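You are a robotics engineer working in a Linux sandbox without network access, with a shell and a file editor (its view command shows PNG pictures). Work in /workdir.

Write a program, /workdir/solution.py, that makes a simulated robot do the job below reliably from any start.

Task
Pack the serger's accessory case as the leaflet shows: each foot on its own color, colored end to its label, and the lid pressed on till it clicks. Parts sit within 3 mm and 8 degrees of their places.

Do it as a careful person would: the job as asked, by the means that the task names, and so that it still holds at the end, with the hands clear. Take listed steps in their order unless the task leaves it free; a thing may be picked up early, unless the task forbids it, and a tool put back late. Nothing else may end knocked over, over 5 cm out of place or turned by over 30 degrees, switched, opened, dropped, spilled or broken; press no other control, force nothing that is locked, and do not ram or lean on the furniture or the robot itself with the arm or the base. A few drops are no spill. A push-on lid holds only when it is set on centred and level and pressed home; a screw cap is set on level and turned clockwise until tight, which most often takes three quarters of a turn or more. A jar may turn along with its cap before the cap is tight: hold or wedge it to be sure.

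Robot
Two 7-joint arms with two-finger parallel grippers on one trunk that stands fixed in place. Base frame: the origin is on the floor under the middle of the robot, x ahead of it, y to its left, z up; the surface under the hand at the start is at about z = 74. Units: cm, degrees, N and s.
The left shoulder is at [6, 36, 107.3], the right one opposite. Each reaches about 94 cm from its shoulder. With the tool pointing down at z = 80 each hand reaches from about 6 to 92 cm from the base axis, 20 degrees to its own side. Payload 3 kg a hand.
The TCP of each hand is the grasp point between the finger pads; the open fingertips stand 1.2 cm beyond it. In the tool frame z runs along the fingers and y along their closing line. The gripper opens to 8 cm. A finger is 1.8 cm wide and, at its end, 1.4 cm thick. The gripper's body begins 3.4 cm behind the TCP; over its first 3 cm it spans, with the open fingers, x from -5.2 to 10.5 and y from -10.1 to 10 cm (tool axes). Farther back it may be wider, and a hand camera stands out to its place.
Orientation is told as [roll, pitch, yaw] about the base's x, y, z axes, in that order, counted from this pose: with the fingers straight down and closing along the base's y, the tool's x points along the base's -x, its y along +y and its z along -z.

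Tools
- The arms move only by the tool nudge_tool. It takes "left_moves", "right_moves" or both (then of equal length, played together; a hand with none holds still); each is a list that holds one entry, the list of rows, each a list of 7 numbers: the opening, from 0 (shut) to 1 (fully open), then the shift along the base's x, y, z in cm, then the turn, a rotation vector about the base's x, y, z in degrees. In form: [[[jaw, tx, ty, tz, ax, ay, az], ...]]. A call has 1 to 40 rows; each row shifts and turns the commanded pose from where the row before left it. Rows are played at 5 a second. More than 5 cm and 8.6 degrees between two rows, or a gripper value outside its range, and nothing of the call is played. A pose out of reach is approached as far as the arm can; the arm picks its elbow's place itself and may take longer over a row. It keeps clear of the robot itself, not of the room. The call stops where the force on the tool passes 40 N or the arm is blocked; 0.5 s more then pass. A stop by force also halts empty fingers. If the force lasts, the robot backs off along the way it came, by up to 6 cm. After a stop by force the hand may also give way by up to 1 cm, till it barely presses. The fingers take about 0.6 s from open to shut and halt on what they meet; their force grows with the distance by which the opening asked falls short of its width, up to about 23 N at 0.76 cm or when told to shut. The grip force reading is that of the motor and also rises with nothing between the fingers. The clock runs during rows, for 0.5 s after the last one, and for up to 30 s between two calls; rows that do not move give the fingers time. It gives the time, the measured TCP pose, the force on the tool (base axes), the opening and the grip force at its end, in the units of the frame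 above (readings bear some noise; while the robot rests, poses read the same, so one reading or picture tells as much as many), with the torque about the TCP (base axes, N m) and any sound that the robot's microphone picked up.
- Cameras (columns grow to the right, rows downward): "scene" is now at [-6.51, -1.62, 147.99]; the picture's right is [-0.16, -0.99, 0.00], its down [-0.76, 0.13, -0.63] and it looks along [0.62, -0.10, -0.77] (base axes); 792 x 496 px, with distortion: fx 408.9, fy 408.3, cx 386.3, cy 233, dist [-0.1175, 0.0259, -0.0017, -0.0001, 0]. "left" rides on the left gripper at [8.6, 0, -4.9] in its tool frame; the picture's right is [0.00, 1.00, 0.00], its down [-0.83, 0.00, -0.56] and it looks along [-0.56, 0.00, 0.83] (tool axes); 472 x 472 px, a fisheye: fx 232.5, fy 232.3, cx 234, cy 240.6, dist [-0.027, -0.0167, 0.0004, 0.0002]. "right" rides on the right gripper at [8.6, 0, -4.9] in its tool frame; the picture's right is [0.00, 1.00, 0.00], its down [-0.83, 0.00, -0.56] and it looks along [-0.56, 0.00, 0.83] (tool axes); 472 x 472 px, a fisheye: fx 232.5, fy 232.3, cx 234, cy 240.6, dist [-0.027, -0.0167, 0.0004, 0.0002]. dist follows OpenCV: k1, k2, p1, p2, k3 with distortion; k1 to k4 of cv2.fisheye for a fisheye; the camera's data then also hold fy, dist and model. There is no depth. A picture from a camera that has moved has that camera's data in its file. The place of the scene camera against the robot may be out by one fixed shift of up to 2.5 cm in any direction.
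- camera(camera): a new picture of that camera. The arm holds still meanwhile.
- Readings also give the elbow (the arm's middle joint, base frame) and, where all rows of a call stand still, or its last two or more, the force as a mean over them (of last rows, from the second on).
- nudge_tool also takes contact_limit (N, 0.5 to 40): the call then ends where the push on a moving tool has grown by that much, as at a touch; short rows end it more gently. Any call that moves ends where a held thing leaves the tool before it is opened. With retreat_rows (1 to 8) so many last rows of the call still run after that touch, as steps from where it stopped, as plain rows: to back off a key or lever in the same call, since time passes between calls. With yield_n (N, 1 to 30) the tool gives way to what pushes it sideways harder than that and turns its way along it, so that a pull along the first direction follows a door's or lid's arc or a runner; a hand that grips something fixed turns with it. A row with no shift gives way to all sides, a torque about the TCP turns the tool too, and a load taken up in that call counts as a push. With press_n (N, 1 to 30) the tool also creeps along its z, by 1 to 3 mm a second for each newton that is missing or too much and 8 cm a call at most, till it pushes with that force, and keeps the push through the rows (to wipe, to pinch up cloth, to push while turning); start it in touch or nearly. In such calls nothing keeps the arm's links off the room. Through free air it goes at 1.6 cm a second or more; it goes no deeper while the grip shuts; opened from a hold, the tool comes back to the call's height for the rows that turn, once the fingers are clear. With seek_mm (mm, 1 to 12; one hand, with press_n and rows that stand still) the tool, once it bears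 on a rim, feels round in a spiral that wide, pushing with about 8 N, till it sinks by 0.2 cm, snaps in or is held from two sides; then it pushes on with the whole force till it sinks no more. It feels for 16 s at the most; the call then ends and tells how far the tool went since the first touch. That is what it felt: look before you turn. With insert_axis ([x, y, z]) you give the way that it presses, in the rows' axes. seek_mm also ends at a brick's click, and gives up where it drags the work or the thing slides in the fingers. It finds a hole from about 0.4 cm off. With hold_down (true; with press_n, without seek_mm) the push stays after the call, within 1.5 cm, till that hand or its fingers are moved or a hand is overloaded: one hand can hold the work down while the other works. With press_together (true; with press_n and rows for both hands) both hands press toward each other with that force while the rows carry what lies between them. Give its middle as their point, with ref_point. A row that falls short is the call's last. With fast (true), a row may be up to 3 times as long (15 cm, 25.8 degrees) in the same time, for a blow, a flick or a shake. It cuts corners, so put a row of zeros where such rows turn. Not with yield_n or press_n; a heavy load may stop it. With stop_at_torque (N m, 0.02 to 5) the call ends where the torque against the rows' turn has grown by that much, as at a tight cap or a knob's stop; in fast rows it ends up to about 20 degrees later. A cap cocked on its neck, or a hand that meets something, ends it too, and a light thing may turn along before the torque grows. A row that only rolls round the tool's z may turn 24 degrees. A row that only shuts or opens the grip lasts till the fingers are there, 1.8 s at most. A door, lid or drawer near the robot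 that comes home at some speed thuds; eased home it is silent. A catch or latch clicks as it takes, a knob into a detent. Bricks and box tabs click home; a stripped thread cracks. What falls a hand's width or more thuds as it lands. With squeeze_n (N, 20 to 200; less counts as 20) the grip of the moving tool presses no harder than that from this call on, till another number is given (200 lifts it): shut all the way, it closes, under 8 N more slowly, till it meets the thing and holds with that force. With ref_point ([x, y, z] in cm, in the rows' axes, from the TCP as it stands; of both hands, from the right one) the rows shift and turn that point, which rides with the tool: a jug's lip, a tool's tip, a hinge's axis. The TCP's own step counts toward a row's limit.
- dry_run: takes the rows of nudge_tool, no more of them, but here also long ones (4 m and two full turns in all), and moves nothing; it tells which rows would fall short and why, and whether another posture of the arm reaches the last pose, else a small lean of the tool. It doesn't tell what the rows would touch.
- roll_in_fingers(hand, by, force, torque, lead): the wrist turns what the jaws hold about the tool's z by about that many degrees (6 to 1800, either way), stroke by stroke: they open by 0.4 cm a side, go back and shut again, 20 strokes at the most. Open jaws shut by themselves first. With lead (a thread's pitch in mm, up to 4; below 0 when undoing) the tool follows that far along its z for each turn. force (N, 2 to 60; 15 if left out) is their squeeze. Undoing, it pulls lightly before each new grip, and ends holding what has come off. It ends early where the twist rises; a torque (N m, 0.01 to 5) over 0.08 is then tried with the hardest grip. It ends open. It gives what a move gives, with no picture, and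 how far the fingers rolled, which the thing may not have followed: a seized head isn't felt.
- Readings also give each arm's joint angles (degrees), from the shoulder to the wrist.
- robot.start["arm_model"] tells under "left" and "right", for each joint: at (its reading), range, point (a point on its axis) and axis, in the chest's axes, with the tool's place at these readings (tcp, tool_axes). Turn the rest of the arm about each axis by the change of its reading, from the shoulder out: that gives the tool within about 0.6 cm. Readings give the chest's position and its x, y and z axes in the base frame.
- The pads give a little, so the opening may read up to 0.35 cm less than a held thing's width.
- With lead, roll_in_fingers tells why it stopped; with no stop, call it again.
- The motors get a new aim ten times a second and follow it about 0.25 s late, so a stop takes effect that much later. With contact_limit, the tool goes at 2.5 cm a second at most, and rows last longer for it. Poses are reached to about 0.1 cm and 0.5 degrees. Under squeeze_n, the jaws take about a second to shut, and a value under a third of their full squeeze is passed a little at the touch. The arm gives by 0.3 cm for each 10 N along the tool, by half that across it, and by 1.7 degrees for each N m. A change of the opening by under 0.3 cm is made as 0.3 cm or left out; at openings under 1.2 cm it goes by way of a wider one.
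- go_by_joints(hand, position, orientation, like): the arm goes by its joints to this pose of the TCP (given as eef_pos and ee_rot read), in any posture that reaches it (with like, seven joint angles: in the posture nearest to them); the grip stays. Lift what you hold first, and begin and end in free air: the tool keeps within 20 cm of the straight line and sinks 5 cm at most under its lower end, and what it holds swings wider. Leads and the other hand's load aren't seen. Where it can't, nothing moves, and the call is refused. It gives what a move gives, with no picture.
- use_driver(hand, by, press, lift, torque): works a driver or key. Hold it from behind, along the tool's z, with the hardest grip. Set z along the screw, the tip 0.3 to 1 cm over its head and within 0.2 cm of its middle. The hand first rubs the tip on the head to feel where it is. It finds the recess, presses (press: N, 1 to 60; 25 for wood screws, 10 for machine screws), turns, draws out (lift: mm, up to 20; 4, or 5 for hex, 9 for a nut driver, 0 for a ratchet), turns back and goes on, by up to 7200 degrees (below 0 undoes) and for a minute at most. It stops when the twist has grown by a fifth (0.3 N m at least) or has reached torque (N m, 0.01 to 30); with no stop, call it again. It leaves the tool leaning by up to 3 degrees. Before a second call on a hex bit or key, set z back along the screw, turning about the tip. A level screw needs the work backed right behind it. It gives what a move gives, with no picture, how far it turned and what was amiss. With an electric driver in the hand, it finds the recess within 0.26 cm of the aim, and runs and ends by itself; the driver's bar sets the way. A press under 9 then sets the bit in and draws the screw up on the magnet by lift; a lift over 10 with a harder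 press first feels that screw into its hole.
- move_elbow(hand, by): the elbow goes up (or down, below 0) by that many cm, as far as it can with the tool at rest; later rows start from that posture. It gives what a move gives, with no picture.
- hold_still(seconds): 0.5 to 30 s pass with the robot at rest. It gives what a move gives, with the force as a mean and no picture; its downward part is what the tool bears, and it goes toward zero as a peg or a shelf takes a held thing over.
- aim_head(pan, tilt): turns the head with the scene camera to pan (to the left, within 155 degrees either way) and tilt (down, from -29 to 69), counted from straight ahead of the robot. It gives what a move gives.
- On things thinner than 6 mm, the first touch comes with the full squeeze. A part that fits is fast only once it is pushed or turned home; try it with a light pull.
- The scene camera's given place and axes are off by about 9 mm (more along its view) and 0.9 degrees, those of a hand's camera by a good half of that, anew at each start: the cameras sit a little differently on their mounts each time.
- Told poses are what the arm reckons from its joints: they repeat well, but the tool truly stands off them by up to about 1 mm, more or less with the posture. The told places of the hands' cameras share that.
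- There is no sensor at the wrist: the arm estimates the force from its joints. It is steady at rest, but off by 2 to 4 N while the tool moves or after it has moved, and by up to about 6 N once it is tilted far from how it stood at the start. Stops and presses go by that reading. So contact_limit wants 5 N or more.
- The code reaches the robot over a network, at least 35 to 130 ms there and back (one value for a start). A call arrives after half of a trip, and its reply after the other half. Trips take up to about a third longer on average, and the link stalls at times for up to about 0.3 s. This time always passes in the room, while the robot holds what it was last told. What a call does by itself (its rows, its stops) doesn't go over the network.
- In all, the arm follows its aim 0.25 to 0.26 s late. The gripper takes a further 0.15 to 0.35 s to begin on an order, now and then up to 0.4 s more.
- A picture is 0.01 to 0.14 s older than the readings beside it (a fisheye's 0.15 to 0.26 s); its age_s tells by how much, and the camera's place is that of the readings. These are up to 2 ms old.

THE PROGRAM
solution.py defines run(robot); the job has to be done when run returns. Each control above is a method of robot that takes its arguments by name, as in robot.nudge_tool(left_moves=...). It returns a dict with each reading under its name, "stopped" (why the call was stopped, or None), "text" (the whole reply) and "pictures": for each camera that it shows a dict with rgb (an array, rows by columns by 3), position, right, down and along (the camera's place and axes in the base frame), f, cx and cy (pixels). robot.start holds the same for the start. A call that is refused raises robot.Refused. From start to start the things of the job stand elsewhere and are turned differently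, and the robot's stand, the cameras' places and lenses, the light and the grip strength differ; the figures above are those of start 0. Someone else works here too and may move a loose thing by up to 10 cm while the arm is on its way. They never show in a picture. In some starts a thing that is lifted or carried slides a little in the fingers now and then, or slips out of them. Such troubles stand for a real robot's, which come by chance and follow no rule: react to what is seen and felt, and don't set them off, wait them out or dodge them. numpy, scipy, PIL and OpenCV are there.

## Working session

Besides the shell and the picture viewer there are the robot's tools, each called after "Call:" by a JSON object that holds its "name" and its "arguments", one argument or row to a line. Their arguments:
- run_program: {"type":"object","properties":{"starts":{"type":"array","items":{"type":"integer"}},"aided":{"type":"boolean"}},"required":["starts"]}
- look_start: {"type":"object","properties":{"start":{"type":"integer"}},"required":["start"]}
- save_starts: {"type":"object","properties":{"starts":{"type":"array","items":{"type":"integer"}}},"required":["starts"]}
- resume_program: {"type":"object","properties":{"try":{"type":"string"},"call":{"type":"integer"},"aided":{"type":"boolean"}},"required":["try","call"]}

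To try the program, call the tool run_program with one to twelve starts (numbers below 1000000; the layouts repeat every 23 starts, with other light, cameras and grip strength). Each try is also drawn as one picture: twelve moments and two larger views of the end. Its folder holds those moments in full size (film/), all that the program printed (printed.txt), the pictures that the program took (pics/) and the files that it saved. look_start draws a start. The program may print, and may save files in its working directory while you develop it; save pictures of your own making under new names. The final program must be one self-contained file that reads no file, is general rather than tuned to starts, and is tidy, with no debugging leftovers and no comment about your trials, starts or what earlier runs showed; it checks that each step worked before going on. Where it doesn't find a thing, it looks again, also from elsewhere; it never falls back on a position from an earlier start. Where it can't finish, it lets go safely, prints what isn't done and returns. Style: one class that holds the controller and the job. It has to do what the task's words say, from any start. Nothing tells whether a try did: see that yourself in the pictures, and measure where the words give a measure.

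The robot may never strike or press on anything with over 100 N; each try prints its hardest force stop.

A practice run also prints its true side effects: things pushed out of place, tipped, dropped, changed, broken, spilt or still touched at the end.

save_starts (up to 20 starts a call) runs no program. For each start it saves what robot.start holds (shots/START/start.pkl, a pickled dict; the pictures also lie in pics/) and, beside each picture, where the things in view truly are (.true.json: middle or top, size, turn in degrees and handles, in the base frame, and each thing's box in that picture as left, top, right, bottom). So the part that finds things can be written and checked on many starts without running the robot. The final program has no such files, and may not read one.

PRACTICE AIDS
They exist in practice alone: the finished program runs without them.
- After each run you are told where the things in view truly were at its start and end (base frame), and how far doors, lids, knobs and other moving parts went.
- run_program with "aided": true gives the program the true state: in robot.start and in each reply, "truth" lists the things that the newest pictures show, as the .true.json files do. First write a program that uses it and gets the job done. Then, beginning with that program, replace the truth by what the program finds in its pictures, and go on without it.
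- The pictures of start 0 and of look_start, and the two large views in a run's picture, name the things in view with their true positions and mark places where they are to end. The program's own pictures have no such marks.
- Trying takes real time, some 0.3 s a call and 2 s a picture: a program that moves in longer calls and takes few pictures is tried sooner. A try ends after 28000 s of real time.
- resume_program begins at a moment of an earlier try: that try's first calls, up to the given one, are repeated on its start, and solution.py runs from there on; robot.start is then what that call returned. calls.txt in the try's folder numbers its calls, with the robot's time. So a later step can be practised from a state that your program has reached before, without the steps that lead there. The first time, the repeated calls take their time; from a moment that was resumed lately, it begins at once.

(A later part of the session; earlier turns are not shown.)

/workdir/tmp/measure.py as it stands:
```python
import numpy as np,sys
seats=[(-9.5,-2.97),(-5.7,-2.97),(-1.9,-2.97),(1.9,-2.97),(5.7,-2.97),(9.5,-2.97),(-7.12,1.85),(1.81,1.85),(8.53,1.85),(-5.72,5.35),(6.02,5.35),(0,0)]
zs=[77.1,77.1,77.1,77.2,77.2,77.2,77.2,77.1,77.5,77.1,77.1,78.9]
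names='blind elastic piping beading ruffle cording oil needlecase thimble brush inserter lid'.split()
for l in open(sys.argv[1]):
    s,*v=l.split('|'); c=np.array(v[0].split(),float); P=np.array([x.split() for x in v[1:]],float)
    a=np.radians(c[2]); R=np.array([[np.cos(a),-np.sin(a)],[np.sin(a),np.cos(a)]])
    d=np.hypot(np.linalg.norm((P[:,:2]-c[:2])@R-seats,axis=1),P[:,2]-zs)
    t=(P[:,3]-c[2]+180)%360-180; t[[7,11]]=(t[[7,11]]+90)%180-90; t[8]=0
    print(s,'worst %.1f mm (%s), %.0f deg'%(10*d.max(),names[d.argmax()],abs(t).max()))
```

Call:
{"name": "run_program", "arguments": {
  "starts": [1035,1036,1037,1038,1039,1040,1041,1042,1043,1044,1045,1046]
}}

```text
start 1035: the program ran to its end; ended at 799 s after 437 calls; force stops 0; side effects: none; picture: runs/060_start1035/film.png
truly, at the start (base frame, cm): accessory case middle [61.0, -9.0, 75.9], turned -90.0 degrees; blind hem foot middle [68.0, 16.9, 75.6], turned 135.0 degrees; elastic foot middle [54.8, 27.1, 75.6], turned 8.0 degrees; piping foot middle [40.3, 22.6, 74.7], turned -130.0 degrees; beading foot middle [56.5, 36.0, 74.8], turned 85.0 degrees; ruffle foot middle [61.7, 23.9, 75.7], turned 161.0 degrees; cording foot middle [54.5, 20.3, 75.7], turned -150.0 degrees; oil bottle middle [45.8, -10.5, 74.8], turned 45.0 degrees; needle case middle [71.9, -4.5, 75.6], turned -79.0 degrees; thimble middle [79.9, 8.9, 76.0], turned 12.0 degrees; looper brush middle [76.2, -13.0, 75.6], turned -86.0 degrees; needle inserter middle [83.1, 18.0, 75.2], turned 126.0 degrees; accessory case lid middle [59.0, -34.3, 77.7], turned 161.0 degrees; accessory board middle [66.2, -9.0, 74.4], turned -90.0 degrees
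truly, at the end (base frame, cm): accessory case middle [61.0, -9.0, 75.9], turned -90.0 degrees; blind hem foot middle [58.0, 0.4, 77.1], turned -90.0 degrees; elastic foot middle [58.1, -3.3, 77.1], turned -90.0 degrees; piping foot middle [58.0, -7.1, 77.1], turned -90.0 degrees; beading foot middle [58.1, -10.9, 77.2], turned -90.0 degrees; ruffle foot middle [58.1, -14.8, 77.2], turned -90.0 degrees; cording foot middle [58.0, -18.5, 77.2], turned -90.0 degrees; oil bottle middle [62.8, -1.9, 77.2], turned -90.0 degrees; needle case middle [62.9, -10.8, 77.1], turned -90.0 degrees; thimble middle [62.8, -17.6, 77.5], turned 19.0 degrees; looper brush middle [66.3, -3.3, 77.1], turned -90.0 degrees; needle inserter middle [66.4, -15.0, 77.1], turned -90.0 degrees; accessory case lid middle [61.0, -9.0, 78.9], turned 90.0 degrees; teal t-shirt middle [64.7, -62.1, 76.8], its own corners (two of the hem, then the upper outer ends) [[58.4, -60.3, 74.2], [61.3, -69.0, 74.2], [64.3, -71.7, 74.1], [60.3, -53.9, 74.1]], the middle of its top edge [74.7, -64.2, 74.2], 20% lying open
The case is packed and shut.

start 1036: the program ran to its end; ended at 873 s after 485 calls; force stops 0; side effects: none; picture: runs/060_start1036/film.png
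truly, at the start (base frame, cm): accessory case middle [61.2, -10.7, 75.9], turned 101.0 degrees; blind hem foot middle [36.7, 13.2, 74.7], turned -46.0 degrees; elastic foot middle [78.6, 30.5, 75.2], turned -43.0 degrees; piping foot middle [82.6, 8.2, 74.9], turned -154.0 degrees; beading foot middle [62.9, 21.2, 75.7], turned 53.0 degrees; ruffle foot middle [50.1, 6.2, 75.4], turned 56.0 degrees; cording foot middle [56.4, 6.0, 75.7], turned -105.0 degrees; oil bottle middle [65.4, 14.4, 75.7], turned -8.0 degrees; needle case middle [75.5, 1.1, 75.6], turned -95.0 degrees; thimble middle [75.4, 19.2, 76.0], turned 93.0 degrees; looper brush middle [77.9, -10.8, 75.6], turned -95.0 degrees; needle inserter middle [80.0, 19.7, 75.6], turned -67.0 degrees; accessory case lid middle [66.2, -35.5, 77.7], turned 0.0 degrees; accessory board middle [66.0, -9.0, 74.4], turned -90.0 degrees
truly, at the end (base frame, cm): accessory case middle [61.3, -10.7, 75.9], turned 101.0 degrees; blind hem foot middle [66.0, -19.4, 77.1], turned 101.0 degrees; elastic foot middle [65.3, -15.8, 77.1], turned 101.0 degrees; piping foot middle [64.6, -12.0, 77.1], turned 101.0 degrees; beading foot middle [63.9, -8.3, 77.2], turned 101.0 degrees; ruffle foot middle [63.2, -4.5, 77.2], turned 100.0 degrees; cording foot middle [62.4, -0.8, 77.2], turned 101.0 degrees; oil bottle middle [60.9, -18.0, 77.2], turned 102.0 degrees; needle case middle [59.2, -9.3, 77.1], turned -79.0 degrees; thimble middle [57.8, -2.6, 77.5], turned -45.0 degrees; looper brush middle [57.2, -17.3, 77.1], turned 101.0 degrees; needle inserter middle [54.9, -5.8, 77.1], turned 101.0 degrees; accessory case lid middle [61.3, -10.7, 78.9], turned 101.0 degrees; teal t-shirt middle [64.7, -62.1, 76.8], its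 own corners (two of the hem, then the upper outer ends) [[58.4, -60.3, 74.2], [61.3, -69.0, 74.2], [64.3, -71.7, 74.1], [60.3, -53.8, 74.1]], the middle of its top edge [74.7, -64.2, 74.2], 20% lying open
The case is packed and shut.

start 1037: the program ran to its end; ended at 1179 s after 690 calls; force stops 0; side effects: none; picture: runs/060_start1037/film.png
truly, at the start (base frame, cm): accessory case middle [60.9, 5.1, 75.9], turned -91.0 degrees; blind hem foot middle [52.1, 33.1, 75.6], turned 88.0 degrees; elastic foot middle [66.3, 51.4, 74.7], turned 131.0 degrees; piping foot middle [73.9, 35.3, 75.6], turned 120.0 degrees; beading foot middle [52.7, 39.8, 75.7], turned -12.0 degrees; ruffle foot middle [61.2, 37.1, 75.7], turned 68.0 degrees; cording foot middle [48.3, 49.6, 74.8], turned -73.0 degrees; oil bottle middle [31.6, 27.1, 74.8], turned -160.0 degrees; needle case middle [75.8, 11.1, 75.6], turned -33.0 degrees; thimble middle [61.5, 32.9, 76.0], turned 89.0 degrees; looper brush middle [80.6, -5.3, 75.6], turned -86.0 degrees; needle inserter middle [82.0, 30.2, 75.5], turned -77.0 degrees; accessory case lid middle [60.5, -22.0, 77.7], turned -35.0 degrees; accessory board middle [66.1, 5.0, 74.4], turned -91.0 degrees
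truly, at the end (base frame, cm): accessory case middle [60.7, 5.3, 75.9], turned -91.0 degrees; blind hem foot middle [57.9, 14.8, 77.1], turned -90.0 degrees; elastic foot middle [57.8, 11.0, 77.1], turned -91.0 degrees; piping foot middle [57.8, 7.2, 77.1], turned -91.0 degrees; beading foot middle [57.6, 3.3, 77.2], turned -91.0 degrees; ruffle foot middle [57.7, -0.4, 77.2], turned -91.0 degrees; cording foot middle [57.6, -4.2, 77.2], turned -91.0 degrees; oil bottle middle [62.6, 12.3, 77.2], turned -92.0 degrees; needle case middle [62.5, 3.4, 77.1], turned -91.0 degrees; thimble middle [62.4, -3.2, 77.5], turned -47.0 degrees; looper brush middle [66.1, 10.8, 77.1], turned -91.0 degrees; needle inserter middle [66.0, -0.9, 77.1], turned -91.0 degrees; accessory case lid middle [60.7, 5.3, 78.9], turned -91.0 degrees; teal t-shirt middle [64.7, -47.1, 76.8], its own corners (two of the hem, then the upper outer ends) [[58.4, -45.3, 74.2], [61.3, -54.0, 74.2], [64.3, -56.7, 74.1], [60.3, -38.8, 74.1]], the middle of its top edge [74.7, -49.2, 74.2], 20% lying open
The case is packed and shut.

start 1038: the program ran to its end; ended at 725 s after 400 calls; force stops 0; side effects: none; picture: runs/060_start1038/film.png
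truly, at the start (base frame, cm): accessory case middle [61.0, -4.0, 75.9], turned -90.0 degrees; blind hem foot middle [71.3, 17.7, 75.6], turned -27.0 degrees; elastic foot middle [86.2, 33.7, 74.7], turned -22.0 degrees; piping foot middle [44.3, 27.2, 74.7], turned -44.0 degrees; beading foot middle [66.4, 21.0, 75.7], turned -23.0 degrees; ruffle foot middle [63.6, 32.0, 75.7], turned 96.0 degrees; cording foot middle [86.8, 22.6, 74.8], turned -64.0 degrees; oil bottle middle [45.4, 3.8, 74.8], turned 14.0 degrees; needle case middle [75.7, 6.0, 75.6], turned -95.0 degrees; thimble middle [47.0, 33.1, 75.1], turned -78.0 degrees; looper brush middle [75.6, -13.4, 75.6], turned 83.0 degrees; needle inserter middle [66.4, 41.8, 74.7], turned -124.0 degrees; accessory case lid middle [69.7, -36.7, 77.7], turned 7.0 degrees; accessory board middle [66.2, -4.0, 74.4], turned -90.0 degrees; accessory case leaflet middle [94.3, -8.6, 87.3], turned -91.0 degrees
truly, at the end (base frame, cm): accessory case middle [61.0, -4.0, 75.9], turned -90.0 degrees; blind hem foot middle [58.0, 5.5, 77.1], turned -90.0 degrees; elastic foot middle [58.0, 1.7, 77.1], turned -90.0 degrees; piping foot middle [58.1, -2.1, 77.1], turned -90.0 degrees; beading foot middle [58.0, -5.9, 77.2], turned -90.0 degrees; ruffle foot middle [58.0, -9.6, 77.2], turned -90.0 degrees; cording foot middle [58.1, -13.4, 77.2], turned -90.0 degrees; oil bottle middle [62.9, 3.2, 77.2], turned -90.0 degrees; needle case middle [62.9, -5.8, 77.1], turned -90.0 degrees; thimble middle [62.8, -12.4, 77.5], turned 73.0 degrees; looper brush middle [66.3, 1.7, 77.1], turned -90.0 degrees; needle inserter middle [66.4, -10.0, 77.1], turned -90.0 degrees; accessory case lid middle [61.0, -4.0, 78.9], turned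 90.0 degrees; teal t-shirt middle [64.7, -57.1, 76.8], its own corners (two of the hem, then the upper outer ends) [[58.4, -55.3, 74.2], [61.3, -64.0, 74.2], [64.3, -66.7, 74.1], [60.3, -48.8, 74.1]], the middle of its top edge [74.7, -59.2, 74.2], 20% lying open
The case is packed and shut.

start 1039: the program ran to its end; ended at 1240 s after 668 calls; force stops 1, the hardest at 40 N; side effects: none; picture: runs/060_start1039/film.png
truly, at the start (base frame, cm): accessory case middle [70.9, -9.7, 75.9], turned -91.0 degrees; blind hem foot middle [85.1, 23.7, 75.6], turned -48.0 degrees; elastic foot middle [83.1, 32.5, 74.7], turned 156.0 degrees; piping foot middle [60.3, 28.4, 75.2], turned -159.0 degrees; beading foot middle [92.7, 24.2, 75.3], turned -112.0 degrees; ruffle foot middle [82.4, 14.5, 75.7], turned -152.0 degrees; cording foot middle [74.0, 16.1, 75.7], turned -32.0 degrees; oil bottle middle [58.8, 19.8, 75.2], turned -96.0 degrees; needle case middle [85.7, 0.1, 75.6], turned -96.0 degrees; thimble middle [61.7, 36.2, 75.1], turned 86.0 degrees; looper brush middle [83.9, -19.1, 75.6], turned 83.0 degrees; needle inserter middle [89.5, 12.5, 75.6], turned -131.0 degrees; accessory case lid middle [75.9, -38.8, 77.7], turned 25.0 degrees; accessory board middle [76.1, -9.8, 74.4], turned -91.0 degrees
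truly, at the end (base frame, cm): accessory case middle [70.7, -9.7, 75.9], turned -90.0 degrees; blind hem foot middle [67.7, -0.2, 77.1], turned -90.0 degrees; elastic foot middle [67.6, -4.0, 77.1], turned -90.0 degrees; piping foot middle [67.7, -7.8, 77.1], turned -90.0 degrees; beading foot middle [67.6, -11.6, 77.2], turned -90.0 degrees; ruffle foot middle [67.6, -15.4, 77.2], turned -90.0 degrees; cording foot middle [67.6, -19.1, 77.2], turned -90.0 degrees; oil bottle middle [72.4, -2.6, 77.2], turned -90.0 degrees; needle case middle [72.5, -11.5, 77.1], turned -90.0 degrees; thimble middle [72.5, -18.1, 77.5], turned 148.0 degrees; looper brush middle [76.0, -3.9, 77.1], turned -90.0 degrees; needle inserter middle [76.0, -15.7, 77.1], turned -90.0 degrees; accessory case lid middle [70.7, -9.7, 78.9], turned 90.0 degrees; teal t-shirt middle [74.7, -62.1, 76.8], its own corners (two of the hem, then the upper outer ends) [[68.4, -60.3, 74.2], [71.3, -69.0, 74.2], [74.3, -71.7, 74.1], [70.3, -53.9, 74.1]], the middle of its top edge [84.7, -64.2, 74.2], 20% lying open
The case is packed and shut.

start 1040: the program ran to its end; ended at 942 s after 521 calls; force stops 0; side effects: none; picture: runs/060_start1040/film.png
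truly, at the start (base frame, cm): accessory case middle [62.7, -8.1, 75.9], turned -95.0 degrees; blind hem foot middle [56.7, 34.5, 75.4], turned -147.0 degrees; elastic foot middle [44.6, 22.8, 74.7], turned -82.0 degrees; piping foot middle [57.3, 8.7, 75.6], turned -142.0 degrees; beading foot middle [63.6, 30.5, 75.7], turned 39.0 degrees; ruffle foot middle [81.3, 31.6, 75.4], turned 36.0 degrees; cording foot middle [81.7, 23.5, 75.4], turned 90.0 degrees; oil bottle middle [52.9, 23.3, 75.7], turned -179.0 degrees; needle case middle [75.3, 6.0, 75.6], turned -94.0 degrees; thimble middle [78.9, 6.7, 76.0], turned 81.0 degrees; looper brush middle [69.8, 12.1, 75.6], turned -179.0 degrees; needle inserter middle [71.8, 35.5, 75.3], turned 108.0 degrees; accessory case lid middle [67.8, -32.5, 77.7], turned 179.0 degrees; accessory board middle [65.9, -4.1, 74.4], turned -89.0 degrees; teal t-shirt middle [64.7, -57.1, 76.8], its own corners (two of the hem, then the upper outer ends) [[58.4, -55.3, 74.2], [61.3, -64.0, 74.2], [64.3, -66.7, 74.1], [60.3, -48.9, 74.1]], the middle of its top edge [74.7, -59.2, 74.2], 20% lying open
truly, at the end (base frame, cm): accessory case middle [62.7, -8.1, 75.9], turned -95.0 degrees; blind hem foot middle [60.4, 1.6, 77.1], turned -95.0 degrees; elastic foot middle [60.1, -2.2, 77.1], turned -95.0 degrees; piping foot middle [59.9, -5.9, 77.1], turned -95.0 degrees; beading foot middle [59.5, -9.7, 77.2], turned -95.0 degrees; ruffle foot middle [59.2, -13.5, 77.2], turned -95.0 degrees; cording foot middle [58.9, -17.2, 77.2], turned -95.0 degrees; oil bottle middle [65.1, -1.1, 77.2], turned -95.0 degrees; needle case middle [64.4, -10.0, 77.1], turned -95.0 degrees; thimble middle [63.7, -16.6, 77.5], turned 95.0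 degrees; looper brush middle [68.5, -2.9, 77.1], turned -94.0 degrees; needle inserter middle [67.5, -14.5, 77.1], turned -95.0 degrees; accessory case lid middle [62.7, -8.1, 78.9], turned -95.0 degrees; teal t-shirt middle [64.7, -57.1, 76.8], its own corners (two of the hem, then the upper outer ends) [[58.4, -55.3, 74.2], [61.3, -64.0, 74.2], [64.3, -66.7, 74.1], [60.3, -48.9, 74.1]], the middle of its top edge [74.7, -59.2, 74.2], 20% lying open
The case is packed and shut.

start 1041: the program ran to its end; ended at 903 s after 475 calls; force stops 0; side effects: none; picture: runs/060_start1041/film.png
truly, at the start (base frame, cm): accessory case middle [60.8, -2.8, 75.9], turned -3.0 degrees; blind hem foot middle [45.2, 9.7, 74.7], turned -26.0 degrees; elastic foot middle [65.9, 27.0, 75.6], turned -161.0 degrees; piping foot middle [80.4, 16.7, 75.6], turned 162.0 degrees; beading foot middle [68.4, 34.1, 75.7], turned 126.0 degrees; ruffle foot middle [45.2, 30.8, 74.8], turned 93.0 degrees; cording foot middle [56.3, 17.8, 75.7], turned -62.0 degrees; oil bottle middle [38.4, 30.3, 74.8], turned 101.0 degrees; needle case middle [69.7, 10.6, 75.6], turned 83.0 degrees; thimble middle [66.1, 44.5, 75.1], turned -42.0 degrees; looper brush middle [78.2, -1.2, 75.6], turned -69.0 degrees; needle inserter middle [87.8, 24.3, 74.7], turned 47.0 degrees; accessory case lid middle [74.4, -25.6, 77.7], turned -92.0 degrees; accessory board middle [66.2, 1.0, 74.4], turned -90.0 degrees
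truly, at the end (base frame, cm): accessory case middle [60.8, -2.8, 75.9], turned -3.0 degrees; blind hem foot middle [51.1, -5.4, 77.1], turned -2.0 degrees; elastic foot middle [55.0, -5.6, 77.1], turned -3.0 degrees; piping foot middle [58.8, -5.7, 77.1], turned -3.0 degrees; beading foot middle [62.6, -5.9, 77.2], turned -3.0 degrees; ruffle foot middle [66.3, -6.1, 77.2], turned -3.0 degrees; cording foot middle [70.2, -6.3, 77.2], turned -3.0 degrees; oil bottle middle [53.8, -0.7, 77.2], turned -3.0 degrees; needle case middle [62.6, -1.1, 77.2], turned -3.0 degrees; thimble middle [69.3, -1.4, 77.5], turned -48.0 degrees; looper brush middle [55.4, 2.8, 77.1], turned -3.0 degrees; needle inserter middle [67.0, 2.2, 77.1], turned -3.0 degrees; accessory case lid middle [60.8, -2.8, 78.9], turned -3.0 degrees; teal t-shirt middle [64.7, -52.1, 76.8], its own corners (two of the hem, then the upper outer ends) [[58.4, -50.3, 74.2], [61.3, -59.0, 74.2], [64.3, -61.7, 74.1], [60.3, -43.8, 74.1]], the middle of its top edge [74.7, -54.2, 74.2], 20% lying open
The case is packed and shut.

start 1042: the program ran to its end; ended at 811 s after 445 calls; force stops 0; side effects: none; picture: runs/060_start1042/film.png
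truly, at the start (base frame, cm): accessory case middle [66.0, -4.0, 75.9], turned -90.0 degrees; blind hem foot middle [81.5, 33.0, 75.6], turned 111.0 degrees; elastic foot middle [55.8, 24.8, 75.5], turned -54.0 degrees; piping foot middle [50.5, -1.5, 74.7], turned 31.0 degrees; beading foot middle [68.8, 34.1, 75.7], turned -2.0 degrees; ruffle foot middle [61.1, 35.3, 75.3], turned 112.0 degrees; cording foot middle [69.7, 26.1, 75.7], turned -41.0 degrees; oil bottle middle [72.9, 18.4, 75.7], turned -105.0 degrees; needle case middle [78.5, 6.1, 75.6], turned 135.0 degrees; thimble middle [44.2, 4.2, 75.1], turned 145.0 degrees; looper brush middle [81.3, -10.1, 75.6], turned -139.0 degrees; needle inserter middle [63.2, 17.3, 75.6], turned -73.0 degrees; accessory case lid middle [71.2, -28.2, 77.7], turned 14.0 degrees; accessory board middle [71.2, -4.0, 74.4], turned -90.0 degrees
truly, at the end (base frame, cm): accessory case middle [66.0, -3.9, 75.9], turned -90.0 degrees; blind hem foot middle [63.0, 5.5, 77.1], turned -90.0 degrees; elastic foot middle [63.0, 1.7, 77.1], turned -90.0 degrees; piping foot middle [63.0, -2.0, 77.1], turned -90.0 degrees; beading foot middle [63.0, -5.9, 77.2], turned -91.0 degrees; ruffle foot middle [63.0, -9.7, 77.2], turned -89.0 degrees; cording foot middle [63.1, -13.5, 77.2], turned -90.0 degrees; oil bottle middle [67.8, 3.2, 77.2], turned -90.0 degrees; needle case middle [67.9, -5.8, 77.1], turned 90.0 degrees; thimble middle [67.8, -12.5, 77.5], turned -25.0 degrees; looper brush middle [71.4, 1.8, 77.1], turned -90.0 degrees; needle inserter middle [71.3, -9.9, 77.1], turned -90.0 degrees; accessory case lid middle [66.0, -3.9, 78.9], turned 90.0 degrees; teal t-shirt middle [69.7, -57.1, 76.8], its own corners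 (two of the hem, then the upper outer ends) [[63.4, -55.3, 74.2], [66.3, -64.0, 74.2], [69.3, -66.7, 74.1], [65.3, -48.8, 74.1]], the middle of its top edge [79.7, -59.2, 74.2], 20% lying open
The case is packed and shut.

start 1043: the program ran to its end; ended at 1205 s after 738 calls; force stops 0; side effects: none; picture: runs/060_start1043/film.png
truly, at the start (base frame, cm): accessory case middle [61.2, 1.1, 75.9], turned -88.0 degrees; blind hem foot middle [61.5, 39.9, 75.3], turned 56.0 degrees; elastic foot middle [41.7, 9.3, 74.7], turned 128.0 degrees; piping foot middle [58.9, 31.5, 75.6], turned 138.0 degrees; beading foot middle [51.3, 40.1, 75.3], turned 27.0 degrees; ruffle foot middle [48.5, 32.4, 74.9], turned 9.0 degrees; cording foot middle [71.9, 30.9, 75.7], turned 87.0 degrees; oil bottle middle [72.3, 40.1, 75.6], turned -150.0 degrees; needle case middle [74.0, 7.8, 75.6], turned -45.0 degrees; thimble middle [72.8, -8.0, 76.0], turned 125.0 degrees; looper brush middle [78.5, 23.2, 75.6], turned -130.0 degrees; needle inserter middle [81.7, 35.5, 75.3], turned -137.0 degrees; accessory case lid middle [60.1, -26.4, 77.7], turned 80.0 degrees; teal t-shirt middle [64.7, -52.1, 76.8], its own corners (two of the hem, then the upper outer ends) [[58.4, -50.3, 74.2], [61.3, -59.0, 74.2], [64.3, -61.7, 74.1], [60.3, -43.8, 74.1]], the middle of its top edge [74.7, -54.2, 74.2], 20% lying open; accessory board middle [66.4, 1.3, 74.4], turned -88.0 degrees; accessory case leaflet middle [94.3, -3.3, 87.3], turned -89.0 degrees
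truly, at the end (base frame, cm): accessory case middle [60.9, 1.1, 75.9], turned -89.0 degrees; blind hem foot middle [57.7, 10.5, 77.1], turned -89.0 degrees; elastic foot middle [57.8, 6.7, 77.1], turned -89.0 degrees; piping foot middle [57.9, 2.9, 77.1], turned -89.0 degrees; beading foot middle [57.9, -0.9, 77.2], turned -89.0 degrees; ruffle foot middle [58.1, -4.6, 77.2], turned -88.0 degrees; cording foot middle [58.1, -8.4, 77.2], turned -89.0 degrees; oil bottle middle [62.5, 8.3, 77.2], turned -89.0 degrees; needle case middle [62.7, -0.7, 77.1], turned -89.0 degrees; thimble middle [62.8, -7.3, 77.5], turned -143.0 degrees; looper brush middle [66.0, 7.0, 77.1], turned -88.0 degrees; needle inserter middle [66.4, -4.8, 77.1], turned -89.0 degrees; accessory case lid middle [60.9, 1.1, 78.9], turned 91.0 degrees; teal t-shirt middle [64.7, -52.1, 76.8], its own corners (two of the hem, then the upper outer ends) [[58.4, -50.3, 74.2], [61.3, -59.0, 74.2], [64.3, -61.7, 74.1], [60.3, -43.8, 74.1]], the middle of its top edge [74.7, -54.2, 74.2], 20% lying open
The case is packed and shut.

start 1044: the program ran to its end; ended at 851 s after 467 calls; force stops 0; side effects: none; picture: runs/060_start1044/film.png
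truly, at the start (base frame, cm): accessory case middle [61.0, -4.0, 75.9], turned -90.0 degrees; blind hem foot middle [56.6, 17.6, 75.6], turned -152.0 degrees; elastic foot middle [53.0, 40.3, 74.7], turned -156.0 degrees; piping foot middle [62.1, 29.0, 75.6], turned 55.0 degrees; beading foot middle [77.1, 29.8, 75.7], turned 84.0 degrees; ruffle foot middle [37.8, 25.9, 74.8], turned 61.0 degrees; cording foot middle [90.7, 15.3, 74.8], turned -119.0 degrees; oil bottle middle [71.9, 15.5, 75.7], turned -12.0 degrees; needle case middle [71.6, -3.9, 75.6], turned 97.0 degrees; thimble middle [83.4, 16.0, 74.8], turned -88.0 degrees; looper brush middle [46.8, 6.3, 74.7], turned 51.0 degrees; needle inserter middle [79.3, -9.9, 75.6], turned -147.0 degrees; accessory case lid middle [66.2, -30.5, 77.7], turned 0.0 degrees; accessory board middle [66.2, -4.0, 74.4], turned -90.0 degrees
truly, at the end (base frame, cm): accessory case middle [61.0, -4.0, 75.9], turned -90.0 degrees; blind hem foot middle [58.0, 5.6, 77.1], turned -89.0 degrees; elastic foot middle [58.0, 1.7, 77.1], turned -90.0 degrees; piping foot middle [58.1, -2.1, 77.1], turned -90.0 degrees; beading foot middle [57.9, -5.9, 77.2], turned -90.0 degrees; ruffle foot middle [58.0, -9.7, 77.2], turned -90.0 degrees; cording foot middle [58.1, -13.5, 77.2], turned -90.0 degrees; oil bottle middle [62.8, 3.1, 77.2], turned -90.0 degrees; needle case middle [62.8, -5.7, 77.1], turned 90.0 degrees; thimble middle [62.9, -12.5, 77.5], turned -97.0 degrees; looper brush middle [66.3, 1.8, 77.1], turned -90.0 degrees; needle inserter middle [66.4, -10.0, 77.1], turned -90.0 degrees; accessory case lid middle [61.0, -4.0, 78.9], turned 90.0 degrees; teal t-shirt middle [64.7, -57.1, 76.8], its own corners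 (two of the hem, then the upper outer ends) [[58.4, -55.3, 74.2], [61.3, -64.0, 74.2], [64.3, -66.7, 74.1], [60.3, -48.9, 74.1]], the middle of its top edge [74.7, -59.2, 74.2], 20% lying open
The case is packed and shut.

start 1045: the program ran to its end; ended at 983 s after 539 calls; force stops 0; side effects: none; picture: runs/060_start1045/film.png
truly, at the start (base frame, cm): accessory case middle [66.0, -4.0, 75.9], turned -90.0 degrees; blind hem foot middle [73.9, 15.4, 75.6], turned 12.0 degrees; elastic foot middle [46.5, 22.0, 74.7], turned -170.0 degrees; piping foot middle [70.1, 27.7, 75.6], turned 174.0 degrees; beading foot middle [60.6, 21.7, 75.7], turned -62.0 degrees; ruffle foot middle [58.4, 11.6, 75.7], turned -91.0 degrees; cording foot middle [83.0, 33.5, 75.7], turned -74.0 degrees; oil bottle middle [68.6, 20.2, 75.7], turned 70.0 degrees; needle case middle [80.7, 6.0, 75.6], turned -95.0 degrees; thimble middle [41.0, 20.1, 75.1], turned -73.0 degrees; looper brush middle [79.3, -5.3, 75.6], turned -54.0 degrees; needle inserter middle [72.6, 37.8, 74.7], turned -174.0 degrees; accessory case lid middle [71.2, -30.5, 77.7], turned 0.0 degrees; accessory board middle [71.2, -4.0, 74.4], turned -90.0 degrees; accessory case leaflet middle [98.7, -3.3, 87.3], turned -87.0 degrees
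truly, at the end (base frame, cm): accessory case middle [65.8, -4.2, 75.9], turned -90.0 degrees; blind hem foot middle [62.9, 5.2, 77.1], turned -90.0 degrees; elastic foot middle [62.8, 1.5, 77.1], turned -90.0 degrees; piping foot middle [62.9, -2.4, 77.1], turned -90.0 degrees; beading foot middle [62.9, -6.1, 77.2], turned -90.0 degrees; ruffle foot middle [62.8, -9.9, 77.2], turned -90.0 degrees; cording foot middle [62.8, -13.7, 77.2], turned -90.0 degrees; oil bottle middle [67.6, 2.8, 77.2], turned -90.0 degrees; needle case middle [67.7, -6.1, 77.1], turned -90.0 degrees; thimble middle [67.6, -12.8, 77.5], turned 80.0 degrees; looper brush middle [71.1, 1.4, 77.1], turned -90.0 degrees; needle inserter middle [71.1, -10.2, 77.1], turned -90.0 degrees; accessory case lid middle [65.8, -4.2, 78.9], turned 90.0 degrees; teal t-shirt middle [69.7, -57.1, 76.8], its own corners (two of the hem, then the upper outer ends) [[63.4, -55.3, 74.2], [66.3, -64.0, 74.2], [69.3, -66.7, 74.1], [65.3, -48.8, 74.1]], the middle of its top edge [79.7, -59.2, 74.2], 20% lying open
The case is packed and shut.

start 1046: the program ran to its end; ended at 996 s after 521 calls; force stops 0; side effects: none; picture: runs/060_start1046/film.png
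truly, at the start (base frame, cm): accessory case middle [61.0, -4.0, 75.9], turned -90.0 degrees; blind hem foot middle [58.7, 20.0, 75.6], turned 167.0 degrees; elastic foot middle [68.2, 16.1, 75.6], turned 28.0 degrees; piping foot middle [66.0, 24.6, 75.6], turned 82.0 degrees; beading foot middle [77.6, 21.8, 75.7], turned -57.0 degrees; ruffle foot middle [53.3, 28.8, 75.7], turned -136.0 degrees; cording foot middle [77.3, 33.0, 75.7], turned 152.0 degrees; oil bottle middle [43.0, 27.2, 74.8], turned -122.0 degrees; needle case middle [75.7, 6.0, 75.6], turned -95.0 degrees; thimble middle [80.2, 13.3, 76.0], turned 159.0 degrees; looper brush middle [78.6, -12.5, 75.6], turned 125.0 degrees; needle inserter middle [58.4, 40.7, 74.7], turned -9.0 degrees; accessory case lid middle [58.0, -32.1, 77.7], turned 108.0 degrees; accessory board middle [66.2, -4.0, 74.4], turned -90.0 degrees; accessory case leaflet middle [94.2, -8.7, 87.3], turned -89.0 degrees
truly, at the end (base frame, cm): accessory case middle [60.9, -4.0, 75.9], turned -89.0 degrees; blind hem foot middle [57.8, 5.5, 77.1], turned -90.0 degrees; elastic foot middle [57.8, 1.7, 77.1], turned -89.0 degrees; piping foot middle [57.9, -2.0, 77.1], turned -89.0 degrees; beading foot middle [57.9, -5.9, 77.2], turned -89.0 degrees; ruffle foot middle [57.9, -9.7, 77.2], turned -90.0 degrees; cording foot middle [57.9, -13.5, 77.2], turned -89.0 degrees; oil bottle middle [62.6, 3.3, 77.2], turned -90.0 degrees; needle case middle [62.8, -5.8, 77.1], turned -89.0 degrees; thimble middle [62.8, -12.5, 77.5], turned 144.0 degrees; looper brush middle [66.2, 1.8, 77.1], turned -89.0 degrees; needle inserter middle [66.2, -9.9, 77.1], turned -89.0 degrees; accessory case lid middle [60.9, -4.0, 78.9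], turned 91.0 degrees; teal t-shirt middle [64.7, -57.1, 76.8], its own corners (two of the hem, then the upper outer ends) [[58.4, -55.3, 74.2], [61.3, -64.0, 74.2], [64.3, -66.7, 74.1], [60.3, -48.9, 74.1]], the middle of its top edge [74.7, -59.2, 74.2], 20% lying open
The case is packed and shut.
```

```bash
cd /workdir && cat > tmp/e060.txt <<'EOF'
1035|61.0 -9.0 -90|58.0 0.4 77.1 -90|58.1 -3.3 77.1 -90|58.0 -7.1 77.1 -90|58.1 -10.9 77.2 -90|58.1 -14.8 77.2 -90|58.0 -18.5 77.2 -90|62.8 -1.9 77.2 -90|62.9 -10.8 77.1 -90|62.8 -17.6 77.5 19|66.3 -3.3 77.1 -90|66.4 -15.0 77.1 -90|61.0 -9.0 78.9 90
1036|61.3 -10.7 101|66.0 -19.4 77.1 101|65.3 -15.8 77.1 101|64.6 -12.0 77.1 101|63.9 -8.3 77.2 101|63.2 -4.5 77.2 100|62.4 -0.8 77.2 101|60.9 -18.0 77.2 102|59.2 -9.3 77.1 -79|57.8 -2.6 77.5 -45|57.2 -17.3 77.1 101|54.9 -5.8 77.1 101|61.3 -10.7 78.9 101
1037|60.7 5.3 -91|57.9 14.8 77.1 -90|57.8 11.0 77.1 -91|57.8 7.2 77.1 -91|57.6 3.3 77.2 -91|57.7 -0.4 77.2 -91|57.6 -4.2 77.2 -91|62.6 12.3 77.2 -92|62.5 3.4 77.1 -91|62.4 -3.2 77.5 -47|66.1 10.8 77.1 -91|66.0 -0.9 77.1 -91|60.7 5.3 78.9 -91
1038|61.0 -4.0 -90|58.0 5.5 77.1 -90|58.0 1.7 77.1 -90|58.1 -2.1 77.1 -90|58.0 -5.9 77.2 -90|58.0 -9.6 77.2 -90|58.1 -13.4 77.2 -90|62.9 3.2 77.2 -90|62.9 -5.8 77.1 -90|62.8 -12.4 77.5 73|66.3 1.7 77.1 -90|66.4 -10.0 77.1 -90|61.0 -4.0 78.9 90
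1039|70.7 -9.7 -90|67.7 -0.2 77.1 -90|67.6 -4.0 77.1 -90|67.7 -7.8 77.1 -90|67.6 -11.6 77.2 -90|67.6 -15.4 77.2 -90|67.6 -19.1 77.2 -90|72.4 -2.6 77.2 -90|72.5 -11.5 77.1 -90|72.5 -18.1 77.5 148|76.0 -3.9 77.1 -90|76.0 -15.7 77.1 -90|70.7 -9.7 78.9 90
1040|62.7 -8.1 -95|60.4 1.6 77.1 -95|60.1 -2.2 77.1 -95|59.9 -5.9 77.1 -95|59.5 -9.7 77.2 -95|59.2 -13.5 77.2 -95|58.9 -17.2 77.2 -95|65.1 -1.1 77.2 -95|64.4 -10.0 77.1 -95|63.7 -16.6 77.5 95|68.5 -2.9 77.1 -94|67.5 -14.5 77.1 -95|62.7 -8.1 78.9 -95
1041|60.8 -2.8 -3|51.1 -5.4 77.1 -2|55.0 -5.6 77.1 -3|58.8 -5.7 77.1 -3|62.6 -5.9 77.2 -3|66.3 -6.1 77.2 -3|70.2 -6.3 77.2 -3|53.8 -0.7 77.2 -3|62.6 -1.1 77.2 -3|69.3 -1.4 77.5 -48|55.4 2.8 77.1 -3|67.0 2.2 77.1 -3|60.8 -2.8 78.9 -3
1042|66.0 -3.9 -90|63.0 5.5 77.1 -90|63.0 1.7 77.1 -90|63.0 -2.0 77.1 -90|63.0 -5.9 77.2 -91|63.0 -9.7 77.2 -89|63.1 -13.5 77.2 -90|67.8 3.2 77.2 -90|67.9 -5.8 77.1 90|67.8 -12.5 77.5 -25|71.4 1.8 77.1 -90|71.3 -9.9 77.1 -90|66.0 -3.9 78.9 90
1043|60.9 1.1 -89|57.7 10.5 77.1 -89|57.8 6.7 77.1 -89|57.9 2.9 77.1 -89|57.9 -0.9 77.2 -89|58.1 -4.6 77.2 -88|58.1 -8.4 77.2 -89|62.5 8.3 77.2 -89|62.7 -0.7 77.1 -89|62.8 -7.3 77.5 -143|66.0 7.0 77.1 -88|66.4 -4.8 77.1 -89|60.9 1.1 78.9 91
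1044|61.0 -4.0 -90|58.0 5.6 77.1 -89|58.0 1.7 77.1 -90|58.1 -2.1 77.1 -90|57.9 -5.9 77.2 -90|58.0 -9.7 77.2 -90|58.1 -13.5 77.2 -90|62.8 3.1 77.2 -90|62.8 -5.7 77.1 90|62.9 -12.5 77.5 -97|66.3 1.8 77.1 -90|66.4 -10.0 77.1 -90|61.0 -4.0 78.9 90
1045|65.8 -4.2 -90|62.9 5.2 77.1 -90|62.8 1.5 77.1 -90|62.9 -2.4 77.1 -90|62.9 -6.1 77.2 -90|62.8 -9.9 77.2 -90|62.8 -13.7 77.2 -90|67.6 2.8 77.2 -90|67.7 -6.1 77.1 -90|67.6 -12.8 77.5 80|71.1 1.4 77.1 -90|71.1 -10.2 77.1 -90|65.8 -4.2 78.9 90
1046|60.9 -4.0 -89|57.8 5.5 77.1 -90|57.8 1.7 77.1 -89|57.9 -2.0 77.1 -89|57.9 -5.9 77.2 -89|57.9 -9.7 77.2 -90|57.9 -13.5 77.2 -89|62.6 3.3 77.2 -90|62.8 -5.8 77.1 -89|62.8 -12.5 77.5 144|66.2 1.8 77.1 -89|66.2 -9.9 77.1 -89|60.9 -4.0 78.9 91
EOF
python3 tmp/measure.py tmp/e060.txt; md5sum solution.py tmp/final_v3.py
ls runs/060_start1039 runs/060_start1039/film; tail -5 runs/060_start1039/calls.txt
```

```text
1035 worst 1.2 mm (ruffle), 0 deg
1036 worst 1.0 mm (thimble), 1 deg
1037 worst 1.8 mm (beading), 1 deg
1038 worst 1.4 mm (thimble), 0 deg
1039 worst 1.6 mm (cording), 0 deg
1040 worst 1.9 mm (thimble), 1 deg
1041 worst 1.5 mm (needlecase), 1 deg
1042 worst 1.2 mm (cording), 1 deg
1043 worst 1.7 mm (brush), 1 deg
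1044 worst 1.3 mm (beading), 1 deg
1045 worst 1.3 mm (oil), 0 deg
1046 worst 2.0 mm (cording), 1 deg
64f264983d5418b2eff733b2b4dedecf  solution.py
64f264983d5418b2eff733b2b4dedecf  tmp/final_v3.py
runs/060_start1039:
calls.txt
film
film.png
pics
printed.txt
solution.py

runs/060_start1039/film:
00_0s.png
01_51s.png
02_91s.png
03_118s.png
04_213s.png
05_296s.png
06_407s.png
07_573s.png
08_791s.png
09_927s.png
10_1085s.png
11_1240s.png
664 1232.6 s nudge_tool
665 1233.6 s nudge_tool
666 1235.0 s nudge_tool
667 1239.0 s nudge_tool
668 1240.0 s go_by_joints
```

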